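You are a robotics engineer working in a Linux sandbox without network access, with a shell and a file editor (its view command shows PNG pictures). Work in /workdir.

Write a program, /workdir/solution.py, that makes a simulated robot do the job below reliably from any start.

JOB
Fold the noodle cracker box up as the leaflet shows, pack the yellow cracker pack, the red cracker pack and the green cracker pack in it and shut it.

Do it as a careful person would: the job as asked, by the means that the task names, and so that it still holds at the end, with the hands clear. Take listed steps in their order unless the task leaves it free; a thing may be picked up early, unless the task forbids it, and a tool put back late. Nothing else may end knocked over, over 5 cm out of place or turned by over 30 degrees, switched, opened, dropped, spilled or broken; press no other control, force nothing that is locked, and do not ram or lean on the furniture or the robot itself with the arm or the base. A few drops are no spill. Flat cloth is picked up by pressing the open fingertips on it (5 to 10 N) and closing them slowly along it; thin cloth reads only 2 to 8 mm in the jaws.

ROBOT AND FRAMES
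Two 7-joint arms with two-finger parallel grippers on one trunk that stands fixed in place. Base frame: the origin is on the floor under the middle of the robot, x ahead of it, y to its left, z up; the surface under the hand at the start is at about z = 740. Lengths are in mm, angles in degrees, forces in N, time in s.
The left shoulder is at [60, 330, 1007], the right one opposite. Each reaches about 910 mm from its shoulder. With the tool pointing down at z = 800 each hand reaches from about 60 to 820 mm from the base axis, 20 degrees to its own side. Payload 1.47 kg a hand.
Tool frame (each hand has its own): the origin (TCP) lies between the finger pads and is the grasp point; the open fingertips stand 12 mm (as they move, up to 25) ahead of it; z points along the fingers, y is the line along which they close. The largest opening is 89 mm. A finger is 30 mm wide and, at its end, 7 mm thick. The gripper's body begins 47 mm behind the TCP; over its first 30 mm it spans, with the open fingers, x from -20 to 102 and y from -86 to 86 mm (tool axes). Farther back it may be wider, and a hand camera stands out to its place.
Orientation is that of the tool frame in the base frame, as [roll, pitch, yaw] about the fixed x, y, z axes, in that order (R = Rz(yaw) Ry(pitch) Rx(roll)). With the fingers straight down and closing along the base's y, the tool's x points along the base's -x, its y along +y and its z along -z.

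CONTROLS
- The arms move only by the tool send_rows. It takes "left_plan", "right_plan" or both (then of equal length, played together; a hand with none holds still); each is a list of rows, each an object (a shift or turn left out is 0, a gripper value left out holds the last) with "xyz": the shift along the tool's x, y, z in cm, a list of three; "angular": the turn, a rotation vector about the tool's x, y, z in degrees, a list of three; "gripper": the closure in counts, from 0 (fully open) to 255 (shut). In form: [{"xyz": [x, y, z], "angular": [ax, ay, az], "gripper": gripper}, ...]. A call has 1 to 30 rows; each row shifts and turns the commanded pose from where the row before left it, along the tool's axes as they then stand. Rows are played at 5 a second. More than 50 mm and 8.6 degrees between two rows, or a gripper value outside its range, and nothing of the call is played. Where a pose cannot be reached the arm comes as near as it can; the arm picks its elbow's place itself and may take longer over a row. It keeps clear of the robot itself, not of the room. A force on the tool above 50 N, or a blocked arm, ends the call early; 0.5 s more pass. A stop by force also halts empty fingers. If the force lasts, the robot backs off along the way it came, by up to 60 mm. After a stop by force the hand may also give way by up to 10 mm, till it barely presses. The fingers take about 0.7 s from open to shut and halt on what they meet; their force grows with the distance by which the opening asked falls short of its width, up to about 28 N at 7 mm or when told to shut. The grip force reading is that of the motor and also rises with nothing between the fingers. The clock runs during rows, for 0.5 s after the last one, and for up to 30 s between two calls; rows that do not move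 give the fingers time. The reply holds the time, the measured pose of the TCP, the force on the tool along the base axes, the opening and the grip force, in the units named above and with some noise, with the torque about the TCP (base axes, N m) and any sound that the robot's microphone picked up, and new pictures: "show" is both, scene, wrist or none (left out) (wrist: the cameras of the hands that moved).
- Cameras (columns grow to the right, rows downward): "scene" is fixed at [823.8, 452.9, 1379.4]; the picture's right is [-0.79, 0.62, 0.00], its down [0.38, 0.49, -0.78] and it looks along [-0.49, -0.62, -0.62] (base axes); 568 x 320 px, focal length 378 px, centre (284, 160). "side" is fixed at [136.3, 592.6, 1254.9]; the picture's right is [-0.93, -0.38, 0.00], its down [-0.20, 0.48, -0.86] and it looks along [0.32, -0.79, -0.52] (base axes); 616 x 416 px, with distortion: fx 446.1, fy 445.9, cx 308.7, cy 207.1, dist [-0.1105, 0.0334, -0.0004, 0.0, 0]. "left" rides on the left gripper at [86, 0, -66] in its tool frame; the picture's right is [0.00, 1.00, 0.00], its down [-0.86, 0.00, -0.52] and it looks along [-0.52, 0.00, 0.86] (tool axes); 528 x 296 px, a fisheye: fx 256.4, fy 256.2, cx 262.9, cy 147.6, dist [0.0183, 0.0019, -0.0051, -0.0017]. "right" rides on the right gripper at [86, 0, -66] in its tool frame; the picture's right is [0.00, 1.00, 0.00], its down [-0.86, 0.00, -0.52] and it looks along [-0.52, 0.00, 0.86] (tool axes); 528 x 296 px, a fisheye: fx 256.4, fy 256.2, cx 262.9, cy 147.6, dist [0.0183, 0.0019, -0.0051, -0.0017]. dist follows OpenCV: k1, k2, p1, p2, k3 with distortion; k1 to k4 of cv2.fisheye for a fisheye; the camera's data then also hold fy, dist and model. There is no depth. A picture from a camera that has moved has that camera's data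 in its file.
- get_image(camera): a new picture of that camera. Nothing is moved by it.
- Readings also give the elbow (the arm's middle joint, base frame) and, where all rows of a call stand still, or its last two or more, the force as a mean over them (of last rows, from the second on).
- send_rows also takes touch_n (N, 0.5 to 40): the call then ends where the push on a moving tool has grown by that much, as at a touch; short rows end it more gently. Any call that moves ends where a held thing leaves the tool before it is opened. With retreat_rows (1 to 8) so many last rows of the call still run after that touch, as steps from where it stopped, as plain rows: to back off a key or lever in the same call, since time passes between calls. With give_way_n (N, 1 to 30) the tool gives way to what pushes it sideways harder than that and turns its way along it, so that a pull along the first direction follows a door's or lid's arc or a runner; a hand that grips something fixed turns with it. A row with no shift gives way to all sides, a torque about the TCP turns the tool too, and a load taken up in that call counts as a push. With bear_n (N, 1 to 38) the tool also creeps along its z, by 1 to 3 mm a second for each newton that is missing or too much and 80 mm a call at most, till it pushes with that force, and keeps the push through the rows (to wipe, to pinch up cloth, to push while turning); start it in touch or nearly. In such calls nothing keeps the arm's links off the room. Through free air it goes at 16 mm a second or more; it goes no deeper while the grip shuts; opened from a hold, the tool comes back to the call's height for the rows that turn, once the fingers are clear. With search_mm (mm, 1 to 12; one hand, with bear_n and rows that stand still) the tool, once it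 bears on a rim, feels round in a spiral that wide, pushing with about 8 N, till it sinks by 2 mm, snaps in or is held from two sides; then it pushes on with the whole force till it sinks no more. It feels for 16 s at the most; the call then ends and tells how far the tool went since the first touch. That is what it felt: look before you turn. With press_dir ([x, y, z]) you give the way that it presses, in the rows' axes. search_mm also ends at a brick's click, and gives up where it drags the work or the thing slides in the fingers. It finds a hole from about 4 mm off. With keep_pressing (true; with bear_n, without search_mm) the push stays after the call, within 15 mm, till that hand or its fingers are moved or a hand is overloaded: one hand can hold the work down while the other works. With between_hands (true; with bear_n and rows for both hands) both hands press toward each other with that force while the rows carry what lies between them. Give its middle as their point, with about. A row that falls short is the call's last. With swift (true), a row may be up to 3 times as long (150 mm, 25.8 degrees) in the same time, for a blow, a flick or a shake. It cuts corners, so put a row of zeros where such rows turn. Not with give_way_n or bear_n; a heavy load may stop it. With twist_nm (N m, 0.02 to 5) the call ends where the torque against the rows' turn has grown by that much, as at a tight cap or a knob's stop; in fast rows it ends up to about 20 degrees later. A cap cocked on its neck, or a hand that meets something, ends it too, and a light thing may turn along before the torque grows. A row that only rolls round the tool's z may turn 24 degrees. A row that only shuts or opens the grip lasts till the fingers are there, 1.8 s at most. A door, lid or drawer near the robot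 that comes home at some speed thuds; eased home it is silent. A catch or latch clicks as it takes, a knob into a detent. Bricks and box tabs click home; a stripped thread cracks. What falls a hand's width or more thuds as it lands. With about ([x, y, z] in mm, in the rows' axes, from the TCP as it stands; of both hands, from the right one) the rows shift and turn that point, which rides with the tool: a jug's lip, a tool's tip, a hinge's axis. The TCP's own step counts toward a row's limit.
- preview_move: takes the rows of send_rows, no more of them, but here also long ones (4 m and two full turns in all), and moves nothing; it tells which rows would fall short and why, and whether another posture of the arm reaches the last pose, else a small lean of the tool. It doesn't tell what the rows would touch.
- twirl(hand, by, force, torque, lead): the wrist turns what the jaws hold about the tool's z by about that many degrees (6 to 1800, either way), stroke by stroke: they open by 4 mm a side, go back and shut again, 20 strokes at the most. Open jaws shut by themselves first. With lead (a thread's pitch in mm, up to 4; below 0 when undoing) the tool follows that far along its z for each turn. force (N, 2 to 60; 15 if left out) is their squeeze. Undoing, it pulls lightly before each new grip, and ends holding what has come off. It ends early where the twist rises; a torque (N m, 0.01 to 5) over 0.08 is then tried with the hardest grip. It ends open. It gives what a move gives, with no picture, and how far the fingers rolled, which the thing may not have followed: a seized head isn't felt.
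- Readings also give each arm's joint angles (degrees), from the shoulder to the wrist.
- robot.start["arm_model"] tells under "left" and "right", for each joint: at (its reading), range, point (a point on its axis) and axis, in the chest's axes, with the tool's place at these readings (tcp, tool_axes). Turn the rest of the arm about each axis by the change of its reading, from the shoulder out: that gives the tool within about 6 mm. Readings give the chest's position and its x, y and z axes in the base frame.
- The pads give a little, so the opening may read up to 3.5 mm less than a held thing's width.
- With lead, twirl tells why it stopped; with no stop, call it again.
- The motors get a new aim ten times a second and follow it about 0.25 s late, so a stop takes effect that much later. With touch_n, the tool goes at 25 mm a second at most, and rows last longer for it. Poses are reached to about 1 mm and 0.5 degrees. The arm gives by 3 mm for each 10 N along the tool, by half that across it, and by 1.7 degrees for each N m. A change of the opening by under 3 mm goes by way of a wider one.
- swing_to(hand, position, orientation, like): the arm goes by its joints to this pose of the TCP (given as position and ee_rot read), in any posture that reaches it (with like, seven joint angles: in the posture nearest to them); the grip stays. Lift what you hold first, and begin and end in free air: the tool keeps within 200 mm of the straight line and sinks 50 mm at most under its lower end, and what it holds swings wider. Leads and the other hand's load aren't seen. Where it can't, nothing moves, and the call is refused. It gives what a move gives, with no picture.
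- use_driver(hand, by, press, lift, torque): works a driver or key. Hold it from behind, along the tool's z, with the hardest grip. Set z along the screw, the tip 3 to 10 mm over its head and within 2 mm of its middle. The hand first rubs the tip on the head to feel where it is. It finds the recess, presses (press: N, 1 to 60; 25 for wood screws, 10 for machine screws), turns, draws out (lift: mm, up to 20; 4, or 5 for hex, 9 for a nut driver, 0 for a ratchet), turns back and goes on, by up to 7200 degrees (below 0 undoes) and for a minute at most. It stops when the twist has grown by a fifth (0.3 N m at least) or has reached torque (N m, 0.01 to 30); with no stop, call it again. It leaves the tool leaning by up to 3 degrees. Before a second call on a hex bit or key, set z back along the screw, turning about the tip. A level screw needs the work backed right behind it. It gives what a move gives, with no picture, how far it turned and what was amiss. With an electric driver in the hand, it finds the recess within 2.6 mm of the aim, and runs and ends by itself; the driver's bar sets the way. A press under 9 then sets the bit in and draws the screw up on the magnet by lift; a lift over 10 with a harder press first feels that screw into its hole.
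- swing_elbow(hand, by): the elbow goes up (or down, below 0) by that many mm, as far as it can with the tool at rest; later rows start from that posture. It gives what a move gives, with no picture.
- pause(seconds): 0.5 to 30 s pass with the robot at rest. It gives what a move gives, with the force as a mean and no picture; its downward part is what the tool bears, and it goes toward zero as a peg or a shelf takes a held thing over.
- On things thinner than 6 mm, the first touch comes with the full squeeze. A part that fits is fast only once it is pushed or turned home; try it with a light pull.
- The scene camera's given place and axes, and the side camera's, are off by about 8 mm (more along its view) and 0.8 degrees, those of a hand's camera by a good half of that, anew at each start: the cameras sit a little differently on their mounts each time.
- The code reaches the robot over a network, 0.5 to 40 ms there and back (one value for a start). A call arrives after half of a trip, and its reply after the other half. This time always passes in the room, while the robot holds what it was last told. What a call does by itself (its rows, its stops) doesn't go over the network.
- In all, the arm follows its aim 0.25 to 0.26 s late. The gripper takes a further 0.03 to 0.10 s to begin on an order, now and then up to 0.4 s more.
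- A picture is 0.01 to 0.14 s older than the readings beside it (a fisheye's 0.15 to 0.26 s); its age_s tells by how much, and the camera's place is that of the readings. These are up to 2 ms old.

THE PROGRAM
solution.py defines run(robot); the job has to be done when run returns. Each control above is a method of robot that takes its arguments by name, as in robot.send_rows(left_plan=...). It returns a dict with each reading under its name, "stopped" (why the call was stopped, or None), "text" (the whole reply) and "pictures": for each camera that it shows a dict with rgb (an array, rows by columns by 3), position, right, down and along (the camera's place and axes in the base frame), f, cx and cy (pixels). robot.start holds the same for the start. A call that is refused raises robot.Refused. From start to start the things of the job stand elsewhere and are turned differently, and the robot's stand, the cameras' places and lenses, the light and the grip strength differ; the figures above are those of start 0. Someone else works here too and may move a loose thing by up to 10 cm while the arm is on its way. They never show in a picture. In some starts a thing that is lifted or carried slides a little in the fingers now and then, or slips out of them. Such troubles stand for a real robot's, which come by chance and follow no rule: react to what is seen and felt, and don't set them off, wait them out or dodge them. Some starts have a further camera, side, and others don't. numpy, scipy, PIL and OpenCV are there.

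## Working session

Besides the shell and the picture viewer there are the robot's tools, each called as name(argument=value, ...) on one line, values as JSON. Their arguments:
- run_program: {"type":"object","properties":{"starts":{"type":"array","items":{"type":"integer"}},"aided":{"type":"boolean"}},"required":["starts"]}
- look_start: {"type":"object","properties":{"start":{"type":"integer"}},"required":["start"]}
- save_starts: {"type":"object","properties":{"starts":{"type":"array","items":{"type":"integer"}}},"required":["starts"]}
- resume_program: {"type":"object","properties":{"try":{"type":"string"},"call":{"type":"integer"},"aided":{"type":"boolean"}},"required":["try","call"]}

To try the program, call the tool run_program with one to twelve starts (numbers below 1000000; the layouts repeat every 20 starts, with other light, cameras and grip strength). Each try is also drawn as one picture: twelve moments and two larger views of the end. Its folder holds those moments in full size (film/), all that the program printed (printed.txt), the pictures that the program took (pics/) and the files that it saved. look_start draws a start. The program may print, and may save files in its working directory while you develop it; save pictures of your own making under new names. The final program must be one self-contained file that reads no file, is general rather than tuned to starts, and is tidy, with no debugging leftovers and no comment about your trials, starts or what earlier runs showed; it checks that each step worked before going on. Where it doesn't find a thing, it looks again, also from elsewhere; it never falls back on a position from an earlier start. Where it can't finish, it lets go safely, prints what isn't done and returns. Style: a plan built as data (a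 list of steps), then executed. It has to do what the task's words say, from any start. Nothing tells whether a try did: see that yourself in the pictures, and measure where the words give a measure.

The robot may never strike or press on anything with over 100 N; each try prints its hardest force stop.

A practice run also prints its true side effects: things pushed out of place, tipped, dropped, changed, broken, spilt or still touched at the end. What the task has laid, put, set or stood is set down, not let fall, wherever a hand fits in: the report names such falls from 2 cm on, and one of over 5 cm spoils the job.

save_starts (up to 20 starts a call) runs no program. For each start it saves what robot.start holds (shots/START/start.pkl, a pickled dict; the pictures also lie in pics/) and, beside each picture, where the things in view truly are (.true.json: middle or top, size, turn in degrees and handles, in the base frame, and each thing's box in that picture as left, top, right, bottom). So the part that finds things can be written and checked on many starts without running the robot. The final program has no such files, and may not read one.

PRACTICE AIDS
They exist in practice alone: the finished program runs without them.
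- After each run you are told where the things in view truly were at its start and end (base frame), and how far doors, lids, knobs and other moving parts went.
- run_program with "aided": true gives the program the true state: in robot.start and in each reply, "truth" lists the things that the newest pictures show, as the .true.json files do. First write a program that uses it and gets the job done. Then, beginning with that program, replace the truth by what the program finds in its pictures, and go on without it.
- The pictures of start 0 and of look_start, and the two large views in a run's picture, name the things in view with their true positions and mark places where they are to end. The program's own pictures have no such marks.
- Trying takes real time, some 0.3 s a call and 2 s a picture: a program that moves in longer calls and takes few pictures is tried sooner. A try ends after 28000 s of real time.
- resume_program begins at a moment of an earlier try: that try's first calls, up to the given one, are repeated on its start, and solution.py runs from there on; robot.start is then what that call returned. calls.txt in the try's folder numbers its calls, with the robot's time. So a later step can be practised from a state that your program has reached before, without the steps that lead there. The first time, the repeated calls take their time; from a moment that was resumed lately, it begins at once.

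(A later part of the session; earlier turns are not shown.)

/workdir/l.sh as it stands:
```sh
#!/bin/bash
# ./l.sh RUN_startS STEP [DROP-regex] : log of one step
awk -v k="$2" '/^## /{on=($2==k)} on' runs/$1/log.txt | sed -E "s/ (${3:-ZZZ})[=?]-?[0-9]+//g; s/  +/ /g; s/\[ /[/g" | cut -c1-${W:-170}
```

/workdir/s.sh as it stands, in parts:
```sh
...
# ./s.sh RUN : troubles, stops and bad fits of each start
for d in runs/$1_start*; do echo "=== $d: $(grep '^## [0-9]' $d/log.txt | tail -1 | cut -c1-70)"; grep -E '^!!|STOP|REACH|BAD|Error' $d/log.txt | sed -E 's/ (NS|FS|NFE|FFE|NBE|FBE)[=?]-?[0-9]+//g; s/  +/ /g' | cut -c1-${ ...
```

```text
truly, at the end (base frame, mm): noodle cracker box middle [369.0, 81.0, 741.0], turned -175.0 degrees; yellow cracker pack middle [314.0, 75.0, 753.0], turned 97.0 degrees; noodle cracker box inside top [369.0, 80.0, 743.0], turned -175.0 degrees; red cracker pack middle [425.0, 86.0, 753.0], turned -82.0 degrees; green cracker pack middle [371.0, 79.0, 753.0], turned -84.0 degrees; noodle cracker box wall top middle [361.0, 165.0, 790.0], turned to 90.0 degrees (shut 90.0, open 0.0); noodle cracker box right lid wing middle [272.0, 71.0, 770.0], turned to 87.9 degrees (shut 90.0, open 0.0); noodle cracker box lid middle [369.0, 77.0, 789.0], turned to 90.1 degrees (shut 90.0, open 0.0); noodle cracker box right side middle [268.0, 72.0, 766.0], turned to 90.3 degrees (shut 90.0, open 0.0); noodle cracker box right front ear middle [289.0, 158.0, 765.0], turned to 89.6 degrees (shut 90.0, open 0.0); noodle cracker box lid flap middle [362.0, 154.0, 769.0], turned to 99.7 degrees (shut 90.0, open 0.0); noodle cracker box front wall middle [361.0, 168.0, 766.0], turned to 89.4 degrees (shut 90.0, open 0.0); noodle cracker box inner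 wall middle [361.0, 161.0, 766.0], turned to 89.2 degrees (shut 90.0, open 0.0); noodle cracker box right back ear middle [303.0, -8.0, 765.0], turned to 89.8 degrees (shut 90.0, open 0.0); noodle cracker box left front ear middle [433.0, 171.0, 765.0], turned to 89.6 degrees (shut 90.0, open 0.0); noodle cracker box back wall middle [377.0, -5.0, 766.0], turned to 90.3 degrees (shut 90.0, open 0.0)
truly, parts that move: noodle cracker box left side turns from 90 (shut) to 0 (open) degrees: 0 at the start, 0 to 158 on the way, 90.5 at the end; noodle cracker box left front ear turns from 90 (shut) to 0 (open) degrees: -0 at the start, -69.2 to 163.6 on the way, 89.6 at the end; noodle cracker box left back ear turns from 90 (shut) to 0 (open) degrees: 0 at the start, -69.1 to 163.1 on the way, 89.8 at the end; noodle cracker box front wall turns from 90 (shut) to 0 (open) degrees: -0 at the start, -0.1 to 90.7 on the way, 89.4 at the end; noodle cracker box back wall turns from 90 (shut) to 0 (open) degrees: -0 at the start, -1.1 to 90.5 on the way, 90.3 at the end; noodle cracker box wall top turns from 90 (shut) to 0 (open) degrees: -0 at the start, -0.4 to 91.5 on the way, 90 at the end; noodle cracker box inner wall turns from 90 (shut) to 0 (open) degrees: -0 at the start, -0 to 141 on the way, 89.2 at the end; noodle cracker box right side turns from 90 (shut) to 0 (open) degrees: 0 at the start, 0 to 154.7 on the way, 90.3 at the end

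start 25: the program ran to its end; ended at 1084 s after 772 calls; force stops 0; side effects: none; picture: runs/067_start25/film.png
truly, at the start (base frame, mm): noodle cracker box middle [482.0, -188.0, 741.0], turned 149.0 degrees; yellow cracker pack middle [352.0, 91.0, 750.0], turned -175.0 degrees; noodle cracker box inside top [481.0, -190.0, 743.0], turned 149.0 degrees; red cracker pack middle [407.0, 201.0, 750.0], turned -161.0 degrees; green cracker pack middle [579.0, 80.0, 750.0], turned 115.0 degrees; noodle cracker box back wall middle [425.0, -283.0, 741.0], turned to -0.0 degrees (shut 90.0, open 0.0); noodle cracker box left back ear middle [533.0, -347.0, 741.0], turned to 0.0 degrees (shut 90.0, open 0.0); noodle cracker box left side middle [590.0, -252.0, 741.0], turned to 0.0 degrees (shut 90.0, open 0.0); noodle cracker box lid middle [371.0, -374.0, 741.0], turned to 0.0 degrees (shut 90.0, open 0.0); noodle cracker box right back ear middle [318.0, -218.0, 741.0], turned to 0.0 degrees (shut 90.0, open 0.0); noodle cracker box right side middle [374.0, -124.0, 741.0], turned to 0.0 degrees (shut 90.0, open 0.0); noodle cracker box left lid wing middle [469.0, -436.0, 741.0], turned to 0.0 degrees (shut 90.0, open 0.0); noodle cracker box front wall middle [539.0, -93.0, 741.0], turned to -0.0 degrees (shut 90.0, open 0.0); bamboo slat middle [405.0, 292.0, 756.0], turned 0.0 degrees; noodle cracker box left front ear middle [647.0, -156.0, 741.0], turned to -0.0 degrees (shut 90.0, open 0.0); box leaflet middle [768.0, -241.0, 873.0], turned -93.0 degrees
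truly, at the end (base frame, mm): noodle cracker box middle [371.0, 78.0, 741.0], turned -175.0 degrees; yellow cracker pack middle [317.0, 70.0, 753.0], turned -83.0 degrees; noodle cracker box inside top [371.0, 77.0, 743.0], turned -175.0 degrees; red cracker pack middle [425.0, 81.0, 753.0], turned -86.0 degrees; green cracker pack middle [372.0, 76.0, 753.0], turned 95.0 degrees; noodle cracker box wall top middle [364.0, 161.0, 790.0], turned to 90.3 degrees (shut 90.0, open 0.0); noodle cracker box lid middle [372.0, 74.0, 788.0], turned to 90.5 degrees (shut 90.0, open 0.0); noodle cracker box right lid wing middle [274.0, 68.0, 770.0], turned to 87.9 degrees (shut 90.0, open 0.0); noodle cracker box right side middle [270.0, 69.0, 766.0], turned to 90.6 degrees (shut 90.0, open 0.0); noodle cracker box right front ear middle [292.0, 155.0, 765.0], turned to 89.6 degrees (shut 90.0, open 0.0); noodle cracker box front wall middle [363.0, 165.0, 766.0], turned to 89.4 degrees (shut 90.0, open 0.0); noodle cracker box lid flap middle [365.0, 151.0, 768.0], turned to 99.5 degrees (shut 90.0, open 0.0); noodle cracker box inner wall middle [364.0, 158.0, 766.0], turned to 88.8 degrees (shut 90.0, open 0.0); noodle cracker box right back ear middle [305.0, -11.0, 765.0], turned to 89.8 degrees (shut 90.0, open 0.0); noodle cracker box left front ear middle [436.0, 168.0, 766.0], turned to 89.6 degrees (shut 90.0, open 0.0); noodle cracker box back wall middle [379.0, -8.0, 766.0], turned to 90.3 degrees (shut 90.0, open 0.0)
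truly, parts that move: noodle cracker box back wall turns from 90 (shut) to 0 (open) degrees: -0 at the start, -1.5 to 90.5 on the way, 90.3 at the end; noodle cracker box left back ear turns from 90 (shut) to 0 (open) degrees: 0 at the start, -68 to 165.5 on the way, 89.8 at the end; noodle cracker box left side turns from 90 (shut) to 0 (open) degrees: 0 at the start, 0 to 157.7 on the way, 89.9 at the end; noodle cracker box lid turns from 90 (shut) to 0 (open) degrees: 0 at the start, -0.5 to 90.5 on the way, 90.5 at the end; noodle cracker box right back ear turns from 90 (shut) to 0 (open) degrees: 0 at the start, -70.2 to 165.5 on the way, 89.8 at the end; noodle cracker box right side turns from 90 (shut) to 0 (open) degrees: 0 at the start, -0.1 to 158.2 on the way, 90.6 at the end; noodle cracker box left lid wing turns from 90 (shut) to 0 (open) degrees: 0 at the start, 0 to 103.5 on the way, 87.8 at the end; noodle cracker box front wall turns from 90 (shut) to 0 (open) degrees: -0 at the start, -0.1 to 90.7 on the way, 89.4 at the end

start 27: the program ran to its end; ended at 1027 s after 708 calls; force stops 0; side effects: none; picture: runs/067_start27/film.png
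truly, at the start (base frame, mm): noodle cracker box middle [412.0, -139.0, 741.0], turned 169.0 degrees; yellow cracker pack middle [428.0, 85.0, 750.0], turned -17.0 degrees; noodle cracker box inside top [412.0, -141.0, 743.0], turned 169.0 degrees; red cracker pack middle [396.0, 205.0, 750.0], turned 39.0 degrees; green cracker pack middle [612.0, 215.0, 750.0], turned 131.0 degrees; dowel cap middle [550.0, 330.0, 749.0], turned 90.0 degrees; dowel cap middle [605.0, 330.0, 749.0], turned 90.0 degrees; dowel cap middle [550.0, 385.0, 749.0], turned 90.0 degrees; dowel cap middle [605.0, 385.0, 749.0], turned 90.0 degrees; bamboo slat middle [405.0, 292.0, 756.0], turned 0.0 degrees; bamboo slat middle [405.0, 346.0, 756.0], turned 0.0 degrees; bamboo slat middle [405.0, 400.0, 756.0], turned 0.0 degrees; noodle cracker box back wall middle [391.0, -248.0, 741.0], turned to -0.0 degrees (shut 90.0, open 0.0); bamboo slat middle [405.0, 454.0, 756.0], turned 0.0 degrees; noodle cracker box left back ear middle [514.0, -271.0, 741.0], turned to 0.0 degrees (shut 90.0, open 0.0); noodle cracker box left side middle [535.0, -163.0, 741.0], turned to 0.0 degrees (shut 90.0, open 0.0)
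truly, at the end (base frame, mm): noodle cracker box middle [374.0, 77.0, 741.0], turned -174.0 degrees; yellow cracker pack middle [318.0, 69.0, 753.0], turned -83.0 degrees; noodle cracker box inside top [374.0, 75.0, 743.0], turned -174.0 degrees; red cracker pack middle [428.0, 79.0, 753.0], turned 93.0 degrees; green cracker pack middle [373.0, 77.0, 753.0], turned 95.0 degrees; noodle cracker box wall top middle [366.0, 160.0, 790.0], turned to 89.8 degrees (shut 90.0, open 0.0); noodle cracker box right lid wing middle [277.0, 66.0, 770.0], turned to 87.9 degrees (shut 90.0, open 0.0); noodle cracker box lid middle [375.0, 72.0, 789.0], turned to 90.2 degrees (shut 90.0, open 0.0); noodle cracker box right side middle [273.0, 67.0, 766.0], turned to 90.2 degrees (shut 90.0, open 0.0); noodle cracker box right front ear middle [294.0, 153.0, 765.0], turned to 89.6 degrees (shut 90.0, open 0.0); noodle cracker box lid flap middle [367.0, 150.0, 769.0], turned to 98.8 degrees (shut 90.0, open 0.0); noodle cracker box front wall middle [366.0, 163.0, 766.0], turned to 89.4 degrees (shut 90.0, open 0.0); noodle cracker box inner wall middle [366.0, 156.0, 766.0], turned to 89.4 degrees (shut 90.0, open 0.0); noodle cracker box right back ear middle [308.0, -13.0, 765.0], turned to 89.8 degrees (shut 90.0, open 0.0); noodle cracker box left front ear middle [438.0, 167.0, 765.0], turned to 89.6 degrees (shut 90.0, open 0.0); noodle cracker box back wall middle [383.0, -9.0, 766.0], turned to 90.3 degrees (shut 90.0, open 0.0)
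truly, parts that move: noodle cracker box back wall turns from 90 (shut) to 0 (open) degrees: -0 at the start, -0.8 to 90.5 on the way, 90.3 at the end; noodle cracker box left back ear turns from 90 (shut) to 0 (open) degrees: 0 at the start, -67.2 to 165.8 on the way, 89.8 at the end; noodle cracker box left side turns from 90 (shut) to 0 (open) degrees: 0 at the start, 0 to 157.6 on the way, 90.1 at the end; noodle cracker box right back ear turns from 90 (shut) to 0 (open) degrees: 0 at the start, -68.5 to 166 on the way, 89.8 at the end; noodle cracker box lid turns from 90 (shut) to 0 (open) degrees: 0 at the start, -0.3 to 90.2 on the way, 90.2 at the end; noodle cracker box right side turns from 90 (shut) to 0 (open) degrees: 0 at the start, 0 to 157.7 on the way, 90.2 at the end; noodle cracker box front wall turns from 90 (shut) to 0 (open) degrees: -0 at the start, -0.1 to 90.7 on the way, 89.4 at the end; noodle cracker box left lid wing turns from 90 (shut) to 0 (open) degrees: 0 at the start, 0 to 106 on the way, 87.8 at the end

start 30: the program ran to its end; ended at 1016 s after 720 calls; force stops 0; side effects: none; picture: runs/067_start30/film.png
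truly, at the start (base frame, mm): noodle cracker box middle [372.0, -185.0, 741.0], turned -170.0 degrees; yellow cracker pack middle [296.0, 74.0, 750.0], turned -15.0 degrees; noodle cracker box inside top [372.0, -187.0, 743.0], turned -170.0 degrees; red cracker pack middle [264.0, 200.0, 750.0], turned -85.0 degrees; green cracker pack middle [550.0, 171.0, 750.0], turned -65.0 degrees; bamboo slat middle [355.0, 292.0, 756.0], turned 0.0 degrees; dowel cap middle [500.0, 330.0, 749.0], turned 90.0 degrees; bamboo slat middle [355.0, 346.0, 756.0], turned 0.0 degrees; noodle cracker box inner wall middle [344.0, -22.0, 741.0], turned to -0.0 degrees (shut 90.0, open 0.0); noodle cracker box back wall middle [390.0, -294.0, 741.0], turned to -0.0 degrees (shut 90.0, open 0.0); dowel cap middle [555.0, 330.0, 749.0], turned 90.0 degrees; noodle cracker box left side middle [496.0, -164.0, 741.0], turned to 0.0 degrees (shut 90.0, open 0.0); noodle cracker box left front ear middle [477.0, -53.0, 741.0], turned to -0.0 degrees (shut 90.0, open 0.0); noodle cracker box left back ear middle [514.0, -273.0, 741.0], turned to 0.0 degrees (shut 90.0, open 0.0); noodle cracker box wall top middle [349.0, -49.0, 741.0], turned to -0.0 degrees (shut 90.0, open 0.0); dowel cap middle [500.0, 385.0, 749.0], turned 90.0 degrees
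truly, at the end (base frame, mm): noodle cracker box middle [374.0, 83.0, 741.0], turned -174.0 degrees; yellow cracker pack middle [316.0, 73.0, 753.0], turned -77.0 degrees; noodle cracker box inside top [374.0, 81.0, 743.0], turned -174.0 degrees; red cracker pack middle [428.0, 87.0, 753.0], turned -85.0 degrees; green cracker pack middle [374.0, 81.0, 753.0], turned -83.0 degrees; noodle cracker box wall top middle [364.0, 166.0, 790.0], turned to 89.6 degrees (shut 90.0, open 0.0); noodle cracker box right lid wing middle [277.0, 71.0, 770.0], turned to 87.9 degrees (shut 90.0, open 0.0); noodle cracker box lid middle [374.0, 78.0, 789.0], turned to 90.1 degrees (shut 90.0, open 0.0); noodle cracker box right side middle [273.0, 72.0, 766.0], turned to 90.5 degrees (shut 90.0, open 0.0); noodle cracker box right front ear middle [293.0, 158.0, 765.0], turned to 89.6 degrees (shut 90.0, open 0.0); noodle cracker box lid flap middle [365.0, 156.0, 769.0], turned to 98.4 degrees (shut 90.0, open 0.0); noodle cracker box front wall middle [364.0, 169.0, 766.0], turned to 89.4 degrees (shut 90.0, open 0.0); noodle cracker box inner wall middle [365.0, 162.0, 766.0], turned to 89.6 degrees (shut 90.0, open 0.0); noodle cracker box right back ear middle [309.0, -8.0, 765.0], turned to 89.8 degrees (shut 90.0, open 0.0); noodle cracker box left front ear middle [436.0, 174.0, 765.0], turned to 89.6 degrees (shut 90.0, open 0.0); bamboo slat middle [355.0, 292.0, 756.0], turned 0.0 degrees
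truly, parts that move: noodle cracker box inner wall turns from 90 (shut) to 0 (open) degrees: -0 at the start, -0 to 140.2 on the way, 89.6 at the end; noodle cracker box back wall turns from 90 (shut) to 0 (open) degrees: -0 at the start, -1.3 to 90.5 on the way, 90.3 at the end; noodle cracker box left side turns from 90 (shut) to 0 (open) degrees: 0 at the start, 0 to 157.8 on the way, 90.3 at the end; noodle cracker box left front ear turns from 90 (shut) to 0 (open) degrees: -0 at the start, -68.4 to 165.8 on the way, 89.6 at the end; noodle cracker box left back ear turns from 90 (shut) to 0 (open) degrees: 0 at the start, -68.4 to 163.9 on the way, 89.8 at the end; noodle cracker box wall top turns from 90 (shut) to 0 (open) degrees: -0 at the start, -0.6 to 91.1 on the way, 89.6 at the end; noodle cracker box front wall turns from 90 (shut) to 0 (open) degrees: -0 at the start, -0.1 to 90.7 on the way, 89.4 at the end; noodle cracker box right side turns from 90 (shut) to 0 (open) degrees: 0 at the start, 0 to 157.9 on the way, 90.5 at the end

start 57: the program ran to its end; ended at 1096 s after 803 calls; force stops 0; side effects: none; picture: runs/067_start57/film.png
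truly, at the start (base frame, mm): noodle cracker box middle [403.0, -192.0, 741.0], turned -166.0 degrees; yellow cracker pack middle [418.0, 78.0, 750.0], turned 178.0 degrees; noodle cracker box inside top [403.0, -193.0, 743.0], turned -166.0 degrees; red cracker pack middle [353.0, 172.0, 750.0], turned -6.0 degrees; green cracker pack middle [571.0, 149.0, 750.0], turned 103.0 degrees; bamboo slat middle [405.0, 292.0, 756.0], turned 0.0 degrees; noodle cracker box left side middle [525.0, -162.0, 741.0], turned to 0.0 degrees (shut 90.0, open 0.0); noodle cracker box front wall middle [376.0, -84.0, 741.0], turned to -0.0 degrees (shut 90.0, open 0.0); bamboo slat middle [405.0, 346.0, 756.0], turned 0.0 degrees; noodle cracker box inner wall middle [364.0, -31.0, 741.0], turned to -0.0 degrees (shut 90.0, open 0.0); noodle cracker box back wall middle [429.0, -299.0, 741.0], turned to -0.0 degrees (shut 90.0, open 0.0); noodle cracker box wall top middle [370.0, -57.0, 741.0], turned to -0.0 degrees (shut 90.0, open 0.0); noodle cracker box left front ear middle [498.0, -53.0, 741.0], turned to -0.0 degrees (shut 90.0, open 0.0); dowel cap middle [550.0, 330.0, 749.0], turned 90.0 degrees; noodle cracker box left back ear middle [551.0, -269.0, 741.0], turned to 0.0 degrees (shut 90.0, open 0.0); noodle cracker box right side middle [281.0, -221.0, 741.0], turned to 0.0 degrees (shut 90.0, open 0.0)
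truly, at the end (base frame, mm): noodle cracker box middle [379.0, 79.0, 741.0], turned -173.0 degrees; yellow cracker pack middle [324.0, 69.0, 753.0], turned -81.0 degrees; noodle cracker box inside top [379.0, 77.0, 743.0], turned -173.0 degrees; red cracker pack middle [433.0, 84.0, 753.0], turned 98.0 degrees; green cracker pack middle [378.0, 81.0, 753.0], turned 97.0 degrees; noodle cracker box right lid wing middle [282.0, 64.0, 769.0], turned to 87.8 degrees (shut 90.0, open 0.0); noodle cracker box wall top middle [368.0, 161.0, 790.0], turned to 89.4 degrees (shut 90.0, open 0.0); noodle cracker box lid middle [380.0, 74.0, 788.0], turned to 90.7 degrees (shut 90.0, open 0.0); noodle cracker box right side middle [278.0, 65.0, 766.0], turned to 89.9 degrees (shut 90.0, open 0.0); noodle cracker box right front ear middle [296.0, 152.0, 766.0], turned to 89.6 degrees (shut 90.0, open 0.0); noodle cracker box right back ear middle [316.0, -14.0, 766.0], turned to 89.8 degrees (shut 90.0, open 0.0); noodle cracker box front wall middle [368.0, 165.0, 766.0], turned to 89.4 degrees (shut 90.0, open 0.0); noodle cracker box inner wall middle [369.0, 158.0, 766.0], turned to 89.7 degrees (shut 90.0, open 0.0); noodle cracker box lid flap middle [369.0, 151.0, 767.0], turned to 99.2 degrees (shut 90.0, open 0.0); noodle cracker box left front ear middle [440.0, 171.0, 766.0], turned to 89.6 degrees (shut 90.0, open 0.0); noodle cracker box back wall middle [390.0, -7.0, 766.0], turned to 90.3 degrees (shut 90.0, open 0.0)
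truly, parts that move: noodle cracker box left side turns from 90 (shut) to 0 (open) degrees: 0 at the start, 0 to 158.7 on the way, 89.8 at the end; noodle cracker box front wall turns from 90 (shut) to 0 (open) degrees: -0 at the start, -0.1 to 90.7 on the way, 89.4 at the end; noodle cracker box inner wall turns from 90 (shut) to 0 (open) degrees: -0 at the start, -0 to 140.6 on the way, 89.7 at the end; noodle cracker box back wall turns from 90 (shut) to 0 (open) degrees: -0 at the start, -1.2 to 90.5 on the way, 90.3 at the end; noodle cracker box wall top turns from 90 (shut) to 0 (open) degrees: -0 at the start, -0.2 to 91.1 on the way, 89.4 at the end; noodle cracker box left front ear turns from 90 (shut) to 0 (open) degrees: -0 at the start, -71.5 to 167.7 on the way, 89.6 at the end; noodle cracker box left back ear turns from 90 (shut) to 0 (open) degrees: 0 at the start, -71.4 to 164.3 on the way, 89.8 at the end; noodle cracker box right side turns from 90 (shut) to 0 (open) degrees: 0 at the start, 0 to 158.8 on the way, 89.9 at the end

start 38: the program ran to its end; ended at 1028 s after 708 calls; force stops 0; side effects: none; picture: runs/067_start38/film.png
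truly, at the start (base frame, mm): noodle cracker box middle [442.0, -292.0, 741.0], turned 148.0 degrees; yellow cracker pack middle [344.0, 33.0, 750.0], turned 25.0 degrees; noodle cracker box inside top [441.0, -293.0, 743.0], turned 148.0 degrees; red cracker pack middle [386.0, 220.0, 750.0], turned 4.0 degrees; green cracker pack middle [566.0, -1.0, 750.0], turned -86.0 degrees; noodle cracker box left back ear middle [490.0, -451.0, 741.0], turned to 0.0 degrees (shut 90.0, open 0.0); noodle cracker box back wall middle [383.0, -386.0, 741.0], turned to -0.0 degrees (shut 90.0, open 0.0); noodle cracker box left side middle [549.0, -358.0, 741.0], turned to 0.0 degrees (shut 90.0, open 0.0); noodle cracker box left lid wing middle [425.0, -539.0, 741.0], turned to 0.0 degrees (shut 90.0, open 0.0); noodle cracker box lid middle [328.0, -476.0, 741.0], turned to -0.0 degrees (shut 90.0, open 0.0); bamboo slat middle [405.0, 292.0, 756.0], turned 0.0 degrees; noodle cracker box left front ear middle [608.0, -262.0, 741.0], turned to -0.0 degrees (shut 90.0, open 0.0); noodle cracker box right back ear middle [277.0, -319.0, 741.0], turned to 0.0 degrees (shut 90.0, open 0.0); noodle cracker box front wall middle [500.0, -197.0, 741.0], turned to -0.0 degrees (shut 90.0, open 0.0); noodle cracker box right front ear middle [394.0, -130.0, 741.0], turned to -0.0 degrees (shut 90.0, open 0.0); noodle cracker box right side middle [335.0, -226.0, 741.0], turned to 0.0 degrees (shut 90.0, open 0.0)
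truly, at the end (base frame, mm): noodle cracker box middle [375.0, 77.0, 741.0], turned -173.0 degrees; yellow cracker pack middle [320.0, 70.0, 753.0], turned 96.0 degrees; noodle cracker box inside top [375.0, 76.0, 743.0], turned -173.0 degrees; red cracker pack middle [431.0, 84.0, 753.0], turned 96.0 degrees; green cracker pack middle [375.0, 76.0, 753.0], turned -84.0 degrees; noodle cracker box wall top middle [365.0, 160.0, 790.0], turned to 89.4 degrees (shut 90.0, open 0.0); noodle cracker box right lid wing middle [278.0, 65.0, 770.0], turned to 88.0 degrees (shut 90.0, open 0.0); noodle cracker box lid middle [375.0, 73.0, 789.0], turned to 90.1 degrees (shut 90.0, open 0.0); noodle cracker box right side middle [274.0, 66.0, 766.0], turned to 90.8 degrees (shut 90.0, open 0.0); noodle cracker box right front ear middle [294.0, 152.0, 765.0], turned to 89.6 degrees (shut 90.0, open 0.0); noodle cracker box lid flap middle [366.0, 150.0, 769.0], turned to 99.5 degrees (shut 90.0, open 0.0); noodle cracker box front wall middle [365.0, 164.0, 766.0], turned to 89.4 degrees (shut 90.0, open 0.0); noodle cracker box inner wall middle [366.0, 157.0, 766.0], turned to 89.8 degrees (shut 90.0, open 0.0); noodle cracker box right back ear middle [310.0, -14.0, 765.0], turned to 89.8 degrees (shut 90.0, open 0.0); noodle cracker box left front ear middle [437.0, 168.0, 765.0], turned to 89.6 degrees (shut 90.0, open 0.0); noodle cracker box back wall middle [385.0, -8.0, 766.0], turned to 90.3 degrees (shut 90.0, open 0.0)
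truly, parts that move: noodle cracker box left back ear turns from 90 (shut) to 0 (open) degrees: 0 at the start, -67.7 to 164.1 on the way, 89.8 at the end; noodle cracker box back wall turns from 90 (shut) to 0 (open) degrees: -0 at the start, -1.5 to 90.5 on the way, 90.3 at the end; noodle cracker box left side turns from 90 (shut) to 0 (open) degrees: 0 at the start, -0.1 to 157.8 on the way, 90.5 at the end; noodle cracker box left lid wing turns from 90 (shut) to 0 (open) degrees: 0 at the start, 0 to 105.7 on the way, 87.9 at the end; noodle cracker box lid turns from 90 (shut) to 0 (open) degrees: -0 at the start, -0.7 to 90.1 on the way, 90.1 at the end; noodle cracker box left front ear turns from 90 (shut) to 0 (open) degrees: -0 at the start, -67.7 to 165.4 on the way, 89.6 at the end; noodle cracker box right back ear turns from 90 (shut) to 0 (open) degrees: 0 at the start, -69.1 to 165.5 on the way, 89.8 at the end; noodle cracker box front wall turns from 90 (shut) to 0 (open) degrees: -0 at the start, -0.1 to 90.7 on the way, 89.4 at the end

start 51: the program ran to its end; ended at 530 s after 447 calls; force stops 0; side effects: none; picture: runs/067_start51/film.png
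truly, at the start (base frame, mm): noodle cracker box middle [437.0, -174.0, 741.0], turned 170.0 degrees; yellow cracker pack middle [398.0, 75.0, 750.0], turned -178.0 degrees; noodle cracker box inside top [436.0, -176.0, 743.0], turned 170.0 degrees; red cracker pack middle [385.0, 222.0, 750.0], turned 165.0 degrees; green cracker pack middle [568.0, 142.0, 750.0], turned 18.0 degrees; bamboo slat middle [405.0, 292.0, 756.0], turned 0.0 degrees; bamboo slat middle [405.0, 346.0, 756.0], turned 0.0 degrees; noodle cracker box back wall middle [418.0, -283.0, 741.0], turned to -0.0 degrees (shut 90.0, open 0.0); dowel cap middle [550.0, 330.0, 749.0], turned 90.0 degrees; noodle cracker box right side middle [313.0, -152.0, 741.0], turned to 0.0 degrees (shut 90.0, open 0.0); noodle cracker box inner wall middle [465.0, -11.0, 741.0], turned to -0.0 degrees (shut 90.0, open 0.0); noodle cracker box front wall middle [456.0, -65.0, 741.0], turned to -0.0 degrees (shut 90.0, open 0.0); noodle cracker box left side middle [561.0, -196.0, 741.0], turned to 0.0 degrees (shut 90.0, open 0.0); noodle cracker box right back ear middle [294.0, -261.0, 741.0], turned to 0.0 degrees (shut 90.0, open 0.0); bamboo slat middle [405.0, 400.0, 756.0], turned 0.0 degrees; noodle cracker box wall top middle [461.0, -38.0, 741.0], turned to -0.0 degrees (shut 90.0, open 0.0)
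truly, at the end (base frame, mm): noodle cracker box middle [387.0, -179.0, 741.0], turned -175.0 degrees; yellow cracker pack middle [398.0, 75.0, 750.0], turned -178.0 degrees; noodle cracker box inside top [387.0, -181.0, 743.0], turned -175.0 degrees; red cracker pack middle [385.0, 222.0, 750.0], turned 165.0 degrees; green cracker pack middle [568.0, 142.0, 750.0], turned 18.0 degrees; noodle cracker box inner wall middle [371.0, -21.0, 758.0], turned to 38.0 degrees (shut 90.0, open 0.0); noodle cracker box back wall middle [397.0, -290.0, 742.0], turned to 0.2 degrees (shut 90.0, open 0.0); noodle cracker box wall top middle [373.0, -42.0, 742.0], turned to 1.3 degrees (shut 90.0, open 0.0); noodle cracker box front wall middle [376.0, -69.0, 742.0], turned to 0.9 degrees (shut 90.0, open 0.0); noodle cracker box left side middle [489.0, -170.0, 766.0], turned to 87.8 degrees (shut 90.0, open 0.0); noodle cracker box left back ear middle [514.0, -273.0, 765.0], turned to -34.5 degrees (shut 90.0, open 0.0); noodle cracker box right front ear middle [306.0, -102.0, 766.0], turned to 86.4 degrees (shut 90.0, open 0.0); noodle cracker box left front ear middle [451.0, -88.0, 767.0], turned to 87.5 degrees (shut 90.0, open 0.0); noodle cracker box right side middle [285.0, -189.0, 766.0], turned to 89.5 degrees (shut 90.0, open 0.0); noodle cracker box right back ear middle [280.0, -295.0, 765.0], turned to -35.3 degrees (shut 90.0, open 0.0); noodle cracker box lid middle [407.0, -395.0, 742.0], turned to -0.3 degrees (shut 90.0, open 0.0)
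truly, parts that move: noodle cracker box back wall turns from 90 (shut) to 0 (open) degrees: -0 at the start, -0.2 to 0.4 on the way, 0.2 at the end; noodle cracker box right side turns from 90 (shut) to 0 (open) degrees: 0 at the start, 0 to 157.1 on the way, 89.5 at the end; noodle cracker box inner wall turns from 90 (shut) to 0 (open) degrees: -0 at the start, -0 to 70.8 on the way, 38 at the end; noodle cracker box front wall turns from 90 (shut) to 0 (open) degrees: -0 at the start, -0.1 to 11.9 on the way, 0.9 at the end; noodle cracker box left side turns from 90 (shut) to 0 (open) degrees: 0 at the start, -0.2 to 157.8 on the way, 87.8 at the end; noodle cracker box right back ear turns from 90 (shut) to 0 (open) degrees: 0 at the start, -66.5 to 0 on the way, -35.3 at the end; noodle cracker box wall top turns from 90 (shut) to 0 (open) degrees: -0 at the start, -0.4 to 14.3 on the way, 1.3 at the end; noodle cracker box left back ear turns from 90 (shut) to 0 (open) degrees: 0 at the start, -68.6 to 0.7 on the way, -34.5 at the end
```

```bash
cd /workdir; for d in runs/067_*; do echo "== $d $(grep -c ELBOW $d/log.txt) $(grep -c LEANT $d/log.txt) $(grep -c BAD $d/log.txt)"; grep '^!!' $d/log.txt | grep -v 'packed and shut' | cut -c1-130 | uniq -c; done; W=150 ./l.sh 067_start51 7 'NS|FS|NFE|FFE|NBE|FBE' | head -34
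```

```text
== runs/067_start25 3 0 1
== runs/067_start27 4 0 0
== runs/067_start28 0 0 0
      1 !! Could not slide the blank to where both hands reach it: the fingertips do not find the table.
== runs/067_start30 3 0 0
== runs/067_start38 1 0 0
== runs/067_start40 3 0 0
== runs/067_start43 4 0 0
== runs/067_start44 0 0 1
== runs/067_start46 0 0 0
== runs/067_start51 3 0 12
      1 !! Could not crease the inner wall: the panel slipped off the finger.
      3 !! Could not crease the inner wall: the inner wall does not come up.
      1 !! Not done: crease the inner wall; raise the front wall; fold the inner wall over the ears and lock its tabs; move the box to whe
== runs/067_start54 0 0 1
== runs/067_start57 0 0 0
## 7 crease the inner wall call 206 t 268 frame [396.7 -177.3 740. ] 7.0 box[0.6 2.3]-0
207 270 find_box:1029 L[-0.1 165.5 128.3] F[0.2 -0.9 0.1] w70 box[0.6 2.3]-0
208 270 find_box:1029 L[-0.5 165.4 128.3] F[0.3 0. -0.1] w70 box[0.6 2.3]-0
 V23 l share 0.87 n90 0.2s err[-0.6 -0.6]0.1
210 272 catch_edge:868 L[1. 161.5 5.4] F[0. 0.2 0.2] w70 box[0.6 0.6]-0
211 273 catch_edge:868 L[-0.4 160.7 5.4] F[-0.4 -0.3 0.2] w70 box[0.6 0.6]-0
212 274 catch_edge:869 L[-0.3 158.8 3.7] F[0.6 -1.4 1.9] w70 box[0.6 0.6]-0
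213 275 catch_edge:869 L[-0.8 158.7 3.3] F[0.1 1.7 3.4] w71 box[0.6 0.6]-0
214 276 catch_edge:873 L[-1.1 151.7 2.9] F[0.1 6.2 4.5] w72 box[0.6 0.6]-0
215 277 catch_edge:873 L[-1. 150.9 2.8] F[-0.2 10.6 4.7] w73 box[0.6 0.6]-0
216 278 catch_edge:873 L[-1. 150.4 2.6] F[0.5 12.2 5.8] w73 box[0.6 0.6]1
217 279 pry:892 L[-2.4 149.1 5.2] F[-0.2 11.6 0.2] w72 box[0.4 -1.4]1 FW=1
218 280 pry:892 L[-1.8 146.1 12.9] F[-1.1 15.7 2.2] w72 box[1.1 -3.5]1 FW=1 WT=5 IW=5
219 282 pry:892 L[-0.6 141.8 21.2] F[-1.8 19. 4.5] w74 box[2. -4.6]1 WT=11 IW=12
220 283 pry:892 L[-0.3 137.4 27.7] F[-2.8 20.5 6.6] w75 box[2. -4.6]1 WT=14 IW=18
221 284 pry:897 L[-0.4 162. 36.4] F[-0.2 -0.6 0.3] w70 box[2. -4.6]1 IW=3
222 285 find_box:1029 L[1.2 161.9 98.9] F[0.2 0.3 0.5] w70 box[2. -4.6]1 IW=3
223 286 find_box:1029 L[-0.7 168.7 125.2] F[-0.1 -0.8 -0.2] w70 box[2.1 -3.6]1 IW=3
 V24 l share 0.81 n86 0.2s err[0.1 0.9]-0.5
225 288 catch_edge:868 L[-0.7 162.7 6.2] F[-0.3 0.1 0.1] w70 box[-0.1 -0.9]0 IW=3
226 289 catch_edge:868 L[1. 159.7 7.4] F[0.2 -1.2 0.2] w70 box[-0.1 -0.9]0 IW=3
227 290 catch_edge:869 L[0.7 156.8 4.3] F[0.6 -0.9 0.8] w70 box[-0.1 -0.9]0 IW=3
228 291 catch_edge:869 L[-0.3 157.4 4.7] F[-0.5 0.1 0.4] w70 box[-0.1 -0.9]0 IW=3
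229 292 catch_edge:873 L[-1.1 150.9 4.2] F[0.8 4. 0.7] w71 box[-0.1 -0.9]0 IW=2
230 293 catch_edge:873 L[-0.9 150.4 4.8] F[1.2 7.2 0.6] w72 box[-0.1 -0.9]0 IW=3
231 294 catch_edge:873 L[-1. 149.9 4.2] F[0.1 12.2 0.4] w73 box[-0.1 -0.9]0 IW=3
232 298 stand_up:913 L[-2. 109.2 37.1] F[-1. 1.8 1.6] w70 box[-0.1 -0.9]0 FW=5 WT=8 IW=71
!! Could not crease the inner wall: the panel slipped off the finger.
233 298 withdraw:1089 R[10.7 -58.5 23. ] F[0.1 -0.5 0.6] w0 box[0.9 -31.3]0 FW=2 WT=2 IW=42
234 299 withdraw:1089 R[11.1 -58.7 23.2] F[0.2 0.1 -0.5] w0 box[0.9 -31.3]0 FW=2 WT=2 IW=41
235 300 withdraw:1090 R[11.7 -59.5 99.9] F[-0. 0.5 0.8] w0 box[0.8 -32.3]0 FW=1 WT=1 IW=38
236 301 withdraw:1090 L[-2.3 111.8 100.3] F[-0.3 0.2 0.3] w70 box[0.8 -32.3]0 FW=1 WT=1 IW=38
237 301 withdraw:1090 L[-1.8 111.3 100.5] F[-0.1 0.1 -0.1] w70 box[0.8 -32.3]0 FW=1 WT=1 IW=38
238 303 clear_hands:1117 L[0.9 127.7 150.1] F[-0.1 -0.2 0.3] w0 R[-20.1 -216.3 151.9] F[-0.1 -0.5 0. ] w0 box[0.8 -32.3]0 FW=1 WT=1 IW=38
```

```bash
cd /workdir && grep -h 'stand_up:913' runs/067_*/log.txt | sed -E 's/ (NS|FS|NFE|FFE|NBE|FBE)[=?]-?[0-9]+//g; s/ box\[[^]]*\][-0-9/]*//' | awk '{$1="";$2="";$3=""; print}' | sed -E 's/[LR]\[[^]]*\]//; s/w[0-9]+//' | grep 'IW' | cut -c1-60 | paste - - ; W=150 ./l.sh 067_start51 7 'NS|FS|NFE|FFE|NBE|FBE' | grep -v 'withdraw\|clear_hands\|hold_down' | sed -n '31,62p'
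```

```text
    F[0.6 3.1 1.4]  FW=8 WT=12 IW=61	    F[0.4 4. 0.6]  FW=7 WT=10 IW=63
    F[-0.2 3.6 1.3]  FW=6 WT=12 IW=64	    F[0.1 2.1 1.7]  FW=1 WT=7 IW=76
    F[2. 3. 0.2]  FW=6 WT=12 IW=64	    F[0.4 2.6 1.4]  FW=6 WT=12 IW=62
    F[-0.4 4.1 1.7]  FW=4 WT=11 IW=66	    F[-0.2 4. 1.3]  FW=4 WT=11 IW=67
    F[1.2 3.2 2. ]  FW=4 WT=11 IW=67	    F[-1. 1.8 1.6]  FW=5 WT=8 IW=71
    F[1. 3.2 1.4]  FW=9 WT=14 IW=59	    F[1.1 2.1 2.3]  FW=5 WT=12 IW=66
 V25 l share 0.74 n156 0.5s err[0.1 -3.3]-0.6
243 307 find_box:1029 L[30. 78.2 242.7] F[-0.6 0.6 0.9] w60 box[-0.1 3.3]1 FW?1 WT?1 IW?38
244 308 find_box:1029 L[30.1 78.4 242.8] F[0.2 0. 0.2] w60 box[-0.1 3.3]1 FW?1 WT?1 IW?38
 V26 l share 0.68 n164 0.6s err[-0.6 -0.7]-0.6
248 313 pinch_side:1153 L[-75.5 56. 113. ] F[-0.7 -0.1 -0.3] w33 box[0.6 0.7]1 FW=1 WT=1 IW=38
249 314 pinch_side:1153 L[-100.7 32.8 64.7] F[0.1 0.2 0.3] w44 box[0.6 0.7]1 FW=1 WT=1 IW=38
250 315 pinch_side:1153 L[-100.8 33.4 64.1] F[0.2 0. -0. ] w44 box[0.6 0.7]1 FW=1 WT=1 IW=38
251 317 lower:1108 L[-102.5 27.1 13. ] F[0.5 -0.6 -0.2] w44 box[0.6 0.7]1 FW=1 WT=1 IW=38
252 319 pinch_side:1155 L[-102.7 27.3 12.7] F[0.3 -0.1 -0.2] w3 box[-1.4 1. ]1 FW=1 WT=1 IW=38
253 320 carry_box:1220 L[-103. 27.1 14. ] F[0.2 -0.6 0. ] w3 box[-1. 0.1]0 FW=1 WT=1 IW=38
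257 326 find_box:1029 L[-13.7 81.3 125. ] F[-0.1 -1.1 0. ] w28 box[-1. 0.1]0 FW=1 WT=1 IW=38
258 327 find_box:1029 L[29.4 108.6 136.9] F[-0.1 0.1 -0.3] w28 box[-1. 0.1]0 FW=1 WT=1 IW=38
 V27 l share 0.81 n140 0.2s err[0.7 -2.1]0.0
264 335 lower:1108 R[12.8 -57.4 10.7] F[0.1 -0.8 -0.9] w0 box[-0.7 2.1]-0 FW=1 WT=1 IW=38
267 339 keep_pressi:793 R[15.5 -57.1 5.4] F[-5.2 1.4 24.4] w0 box[-0.7 2.1]-0 FW=1 WT=1 IW=38
268 340 find_box:1029 L[-0.5 166.5 124.8] F[0.4 -0.2 -1. ] w70 box[-0.7 2.1]-0 FW=1 WT=1 IW=38
 V28 l share 0.68 n62 1.1s err[-2.9 -6.6]-0.2 IW*16(38)! BAD
270 343 catch_edge:868 L[1. 160.2 5.3] F[-0.5 0.4 0.3] w70 box[2.9 6.6]0 FW=1 WT=1 IW=38
271 343 catch_edge:868 L[-0. 161.2 5.6] F[0.4 -0.8 -0.2] w70 box[2.9 6.6]0 FW=1 WT=1 IW=38
272 344 catch_edge:869 L[-0.2 158.6 3.6] F[0.3 -0.3 1.7] w71 box[2.9 6.6]0 FW=1 WT=1 IW=38
273 345 catch_edge:869 L[-0.2 158.6 3.8] F[-0.4 -0.7 2.2] w71 box[2.9 6.6]0 FW=1 WT=1 IW=38
274 346 catch_edge:873 L[-1.4 151.5 3.3] F[-0.4 1.9 3.4] w70 box[3.9 6.6]0 FW=1 WT=1 IW=38
275 347 catch_edge:873 L[-0.9 146.7 3.4] F[-1.2 2.3 3.5] w70 box[3.9 6.6]0 FW=1 WT=1 IW=38
276 348 catch_edge:873 L[-0.9 144. 3.2] F[0.7 5. 5.3] w71 box[3.9 6.6]0 WT=2 IW=42
277 349 catch_edge:873 L[-1. 139.6 3.3] F[0.3 3.1 2.5] w71 box[3.9 6.6]0 WT=2 IW=48
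278 350 catch_edge:873 L[-1.7 134.5 4.6] F[-0.4 3.8 1.3] w71 box[3.9 6.6]0 WT=4 IW=54
279 351 pry:892 L[-1.5 125.5 9.9] F[-0.8 1.5 0. ] w71 box[3.9 6.6]0 FW=6 WT=5 IW=58
280 352 pry:897 L[0.4 164.3 34.5] F[0.7 -0.3 0. ] w70 box[3.9 6.6]0 FW=1 WT=1 IW=38
281 353 find_box:1029 L[0.4 164.9 97.1] F[0.8 0. 0.7] w70 box[3.9 6.6]0 FW=1 WT=1 IW=38
282 354 find_box:1029 L[0.4 164.7 96.8] F[-0. -0.1 -0.2] w70 box[3.9 6.6]0 FW=1 WT=1 IW=38
283 355 find_box:1029 L[1.7 167.5 124.8] F[-0.2 0.6 0. ] w70 box[3.9 6.6]0 FW=1 WT=1 IW=38
 V29 l share 0.69 n60 0.5s err[-3.6 -9.9]-0.3 BAD
```

```bash
cd /workdir && grep -n "def other_folds" -A75 src/c_vision.py
```

```text
221:def other_folds(name):
222-    """The angles that a fold may have; the lid takes the back wall and the wings along."""
223-    if name != 'lid':
224-        return [{name: angle} for angle in range(-40 if name.endswith(' ear') else 0,
225-                                                 93 if name == 'front wall' else 110, 4)]
226-    guesses = []
227-    for slope in range(0, 181, 2):
228-        back_wall = np.interp(slope, (0, 53, 84, 108, 146), (0, 33, 45, 57, 90))
229-        wing = 52 if slope < 146 else 89
230-        guesses.append({'back wall': back_wall, 'lid': slope - back_wall, 'near wing': wing, 'far wing': wing})
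231-    return guesses
232-
233-
234-def measure_box(view, frame, folds, loose, unsure):
235-    """Fit the box near frame, or wherever it has gone, with its loose folds.
236-
237-    The folds named in unsure get another angle if the picture clearly speaks for it.
238-    """
239-    play, mounts = dict.fromkeys(loose, PLAY), None if view.calibrated else {view.hand: None}
240-
241-    def merit(fit):
242-        return support(view, fit.frame, fit.folds)
243-
244-    def fit_from(start, folds):
245-        fit = fit_box([view], start, folds, play, mounts)
246-        if view.calibrated:
247-            fit = max(fit, fit_box([view], start, folds, play, reaches=(4, 2.5, 2.5)), key=merit)
248-        for name in unsure if fit.share else ():
249-            guess = max(other_folds(name), key=lambda guess: support(view, fit.frame, {**fit.folds, **guess}))
250-            if max(abs(angle - folds[fold]) for fold, angle in guess.items()) > 3:
251-                other = fit_box([view], fit.frame, {**folds, **guess}, play, reaches=(6, 4, 2.5))
252-                fit = other if merit(other) > merit(fit) + 8 else fit
253-        return fit
254-
255-    def fit_anywhere(folds):
256-        return fit_from(search_box(view, frame, folds, 140, range(-42, 43, 6)), folds)
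257-
258-    def refolded(fit):
259-        return any(abs(fit.folds[name] - folds[name]) > 8 for name in unsure)
260-
261-    fit = fit_from(frame, folds)
262-    if fit.share < 0.8 or refolded(fit):
263-        fit = max(fit, fit_anywhere(folds), key=merit)
264-    if refolded(fit):
265-        changed = {fold: fit.folds[fold] for name in unsure for fold in other_folds(name)[0]}
266-        fit = max(fit, fit_anywhere({**folds, **changed}), key=merit)
267-    return fit
268-
269-
270-def board_colours(view, frame):
271-    """The flat blank's colours in the picture, where it is not burnt out; green counts as 1."""
272-    points = frame.to_base([[(x, y, CARD) for x in range(-90, 91, 10)] for y in range(-290, 180, 10)])
273-    colours = view.read(view.rgb, view.project(points))[view.shows(points)]
274-    colours = colours[(colours.max(axis=1) < 245) & (colours[:, 1] > 60)]
275-    return colours / colours[:, 1:2]
276-
277-
278-def tint(view, colour):
279-    """How strongly each pixel has a pack's colour: above 0 on the pack, below 0 on wood and board."""
280-    red, green, blue = cv2.split(cv2.GaussianBlur(view.rgb * np.float32(view.gains), (0, 0), 0.7))
281-    excess, neutral = {
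282-        'yellow': (np.minimum(green, np.minimum(3 * green - 1.5 * red, 4 * red - 3.3 * green)) - blue, 0.12),
283-        'red': (red - 1.5 * np.maximum(green, blue) + 0.5 * blue, 0.14),
284-        'green': (green - np.maximum(red, 0.8 * blue), 0.01),
285-    }[colour]
286-    return np.clip((excess / (red + green + blue + 20) - neutral) * 1000, -70, 200)
287-
288-
289-def pack_edges(eye):
290-    """Points on a pack's outline as seen from the eye and on its label's borders, with the way out."""
291-    points, outs = [], []
292-    for out, half, along, length in ((X, PACK[0] / 2, Y, PACK[1]), (Y, PACK[1] / 2, X, PACK[0]),
293-                                     (X, LABEL / 2, Y, PACK[1])):
294-        for sign in (1, -1):
295-            height = 0 if half > LABEL / 2 and sign * eye @ out > half else PACK[2]
296-            for s in np.linspace(-0.42, 0.42, 16):
```

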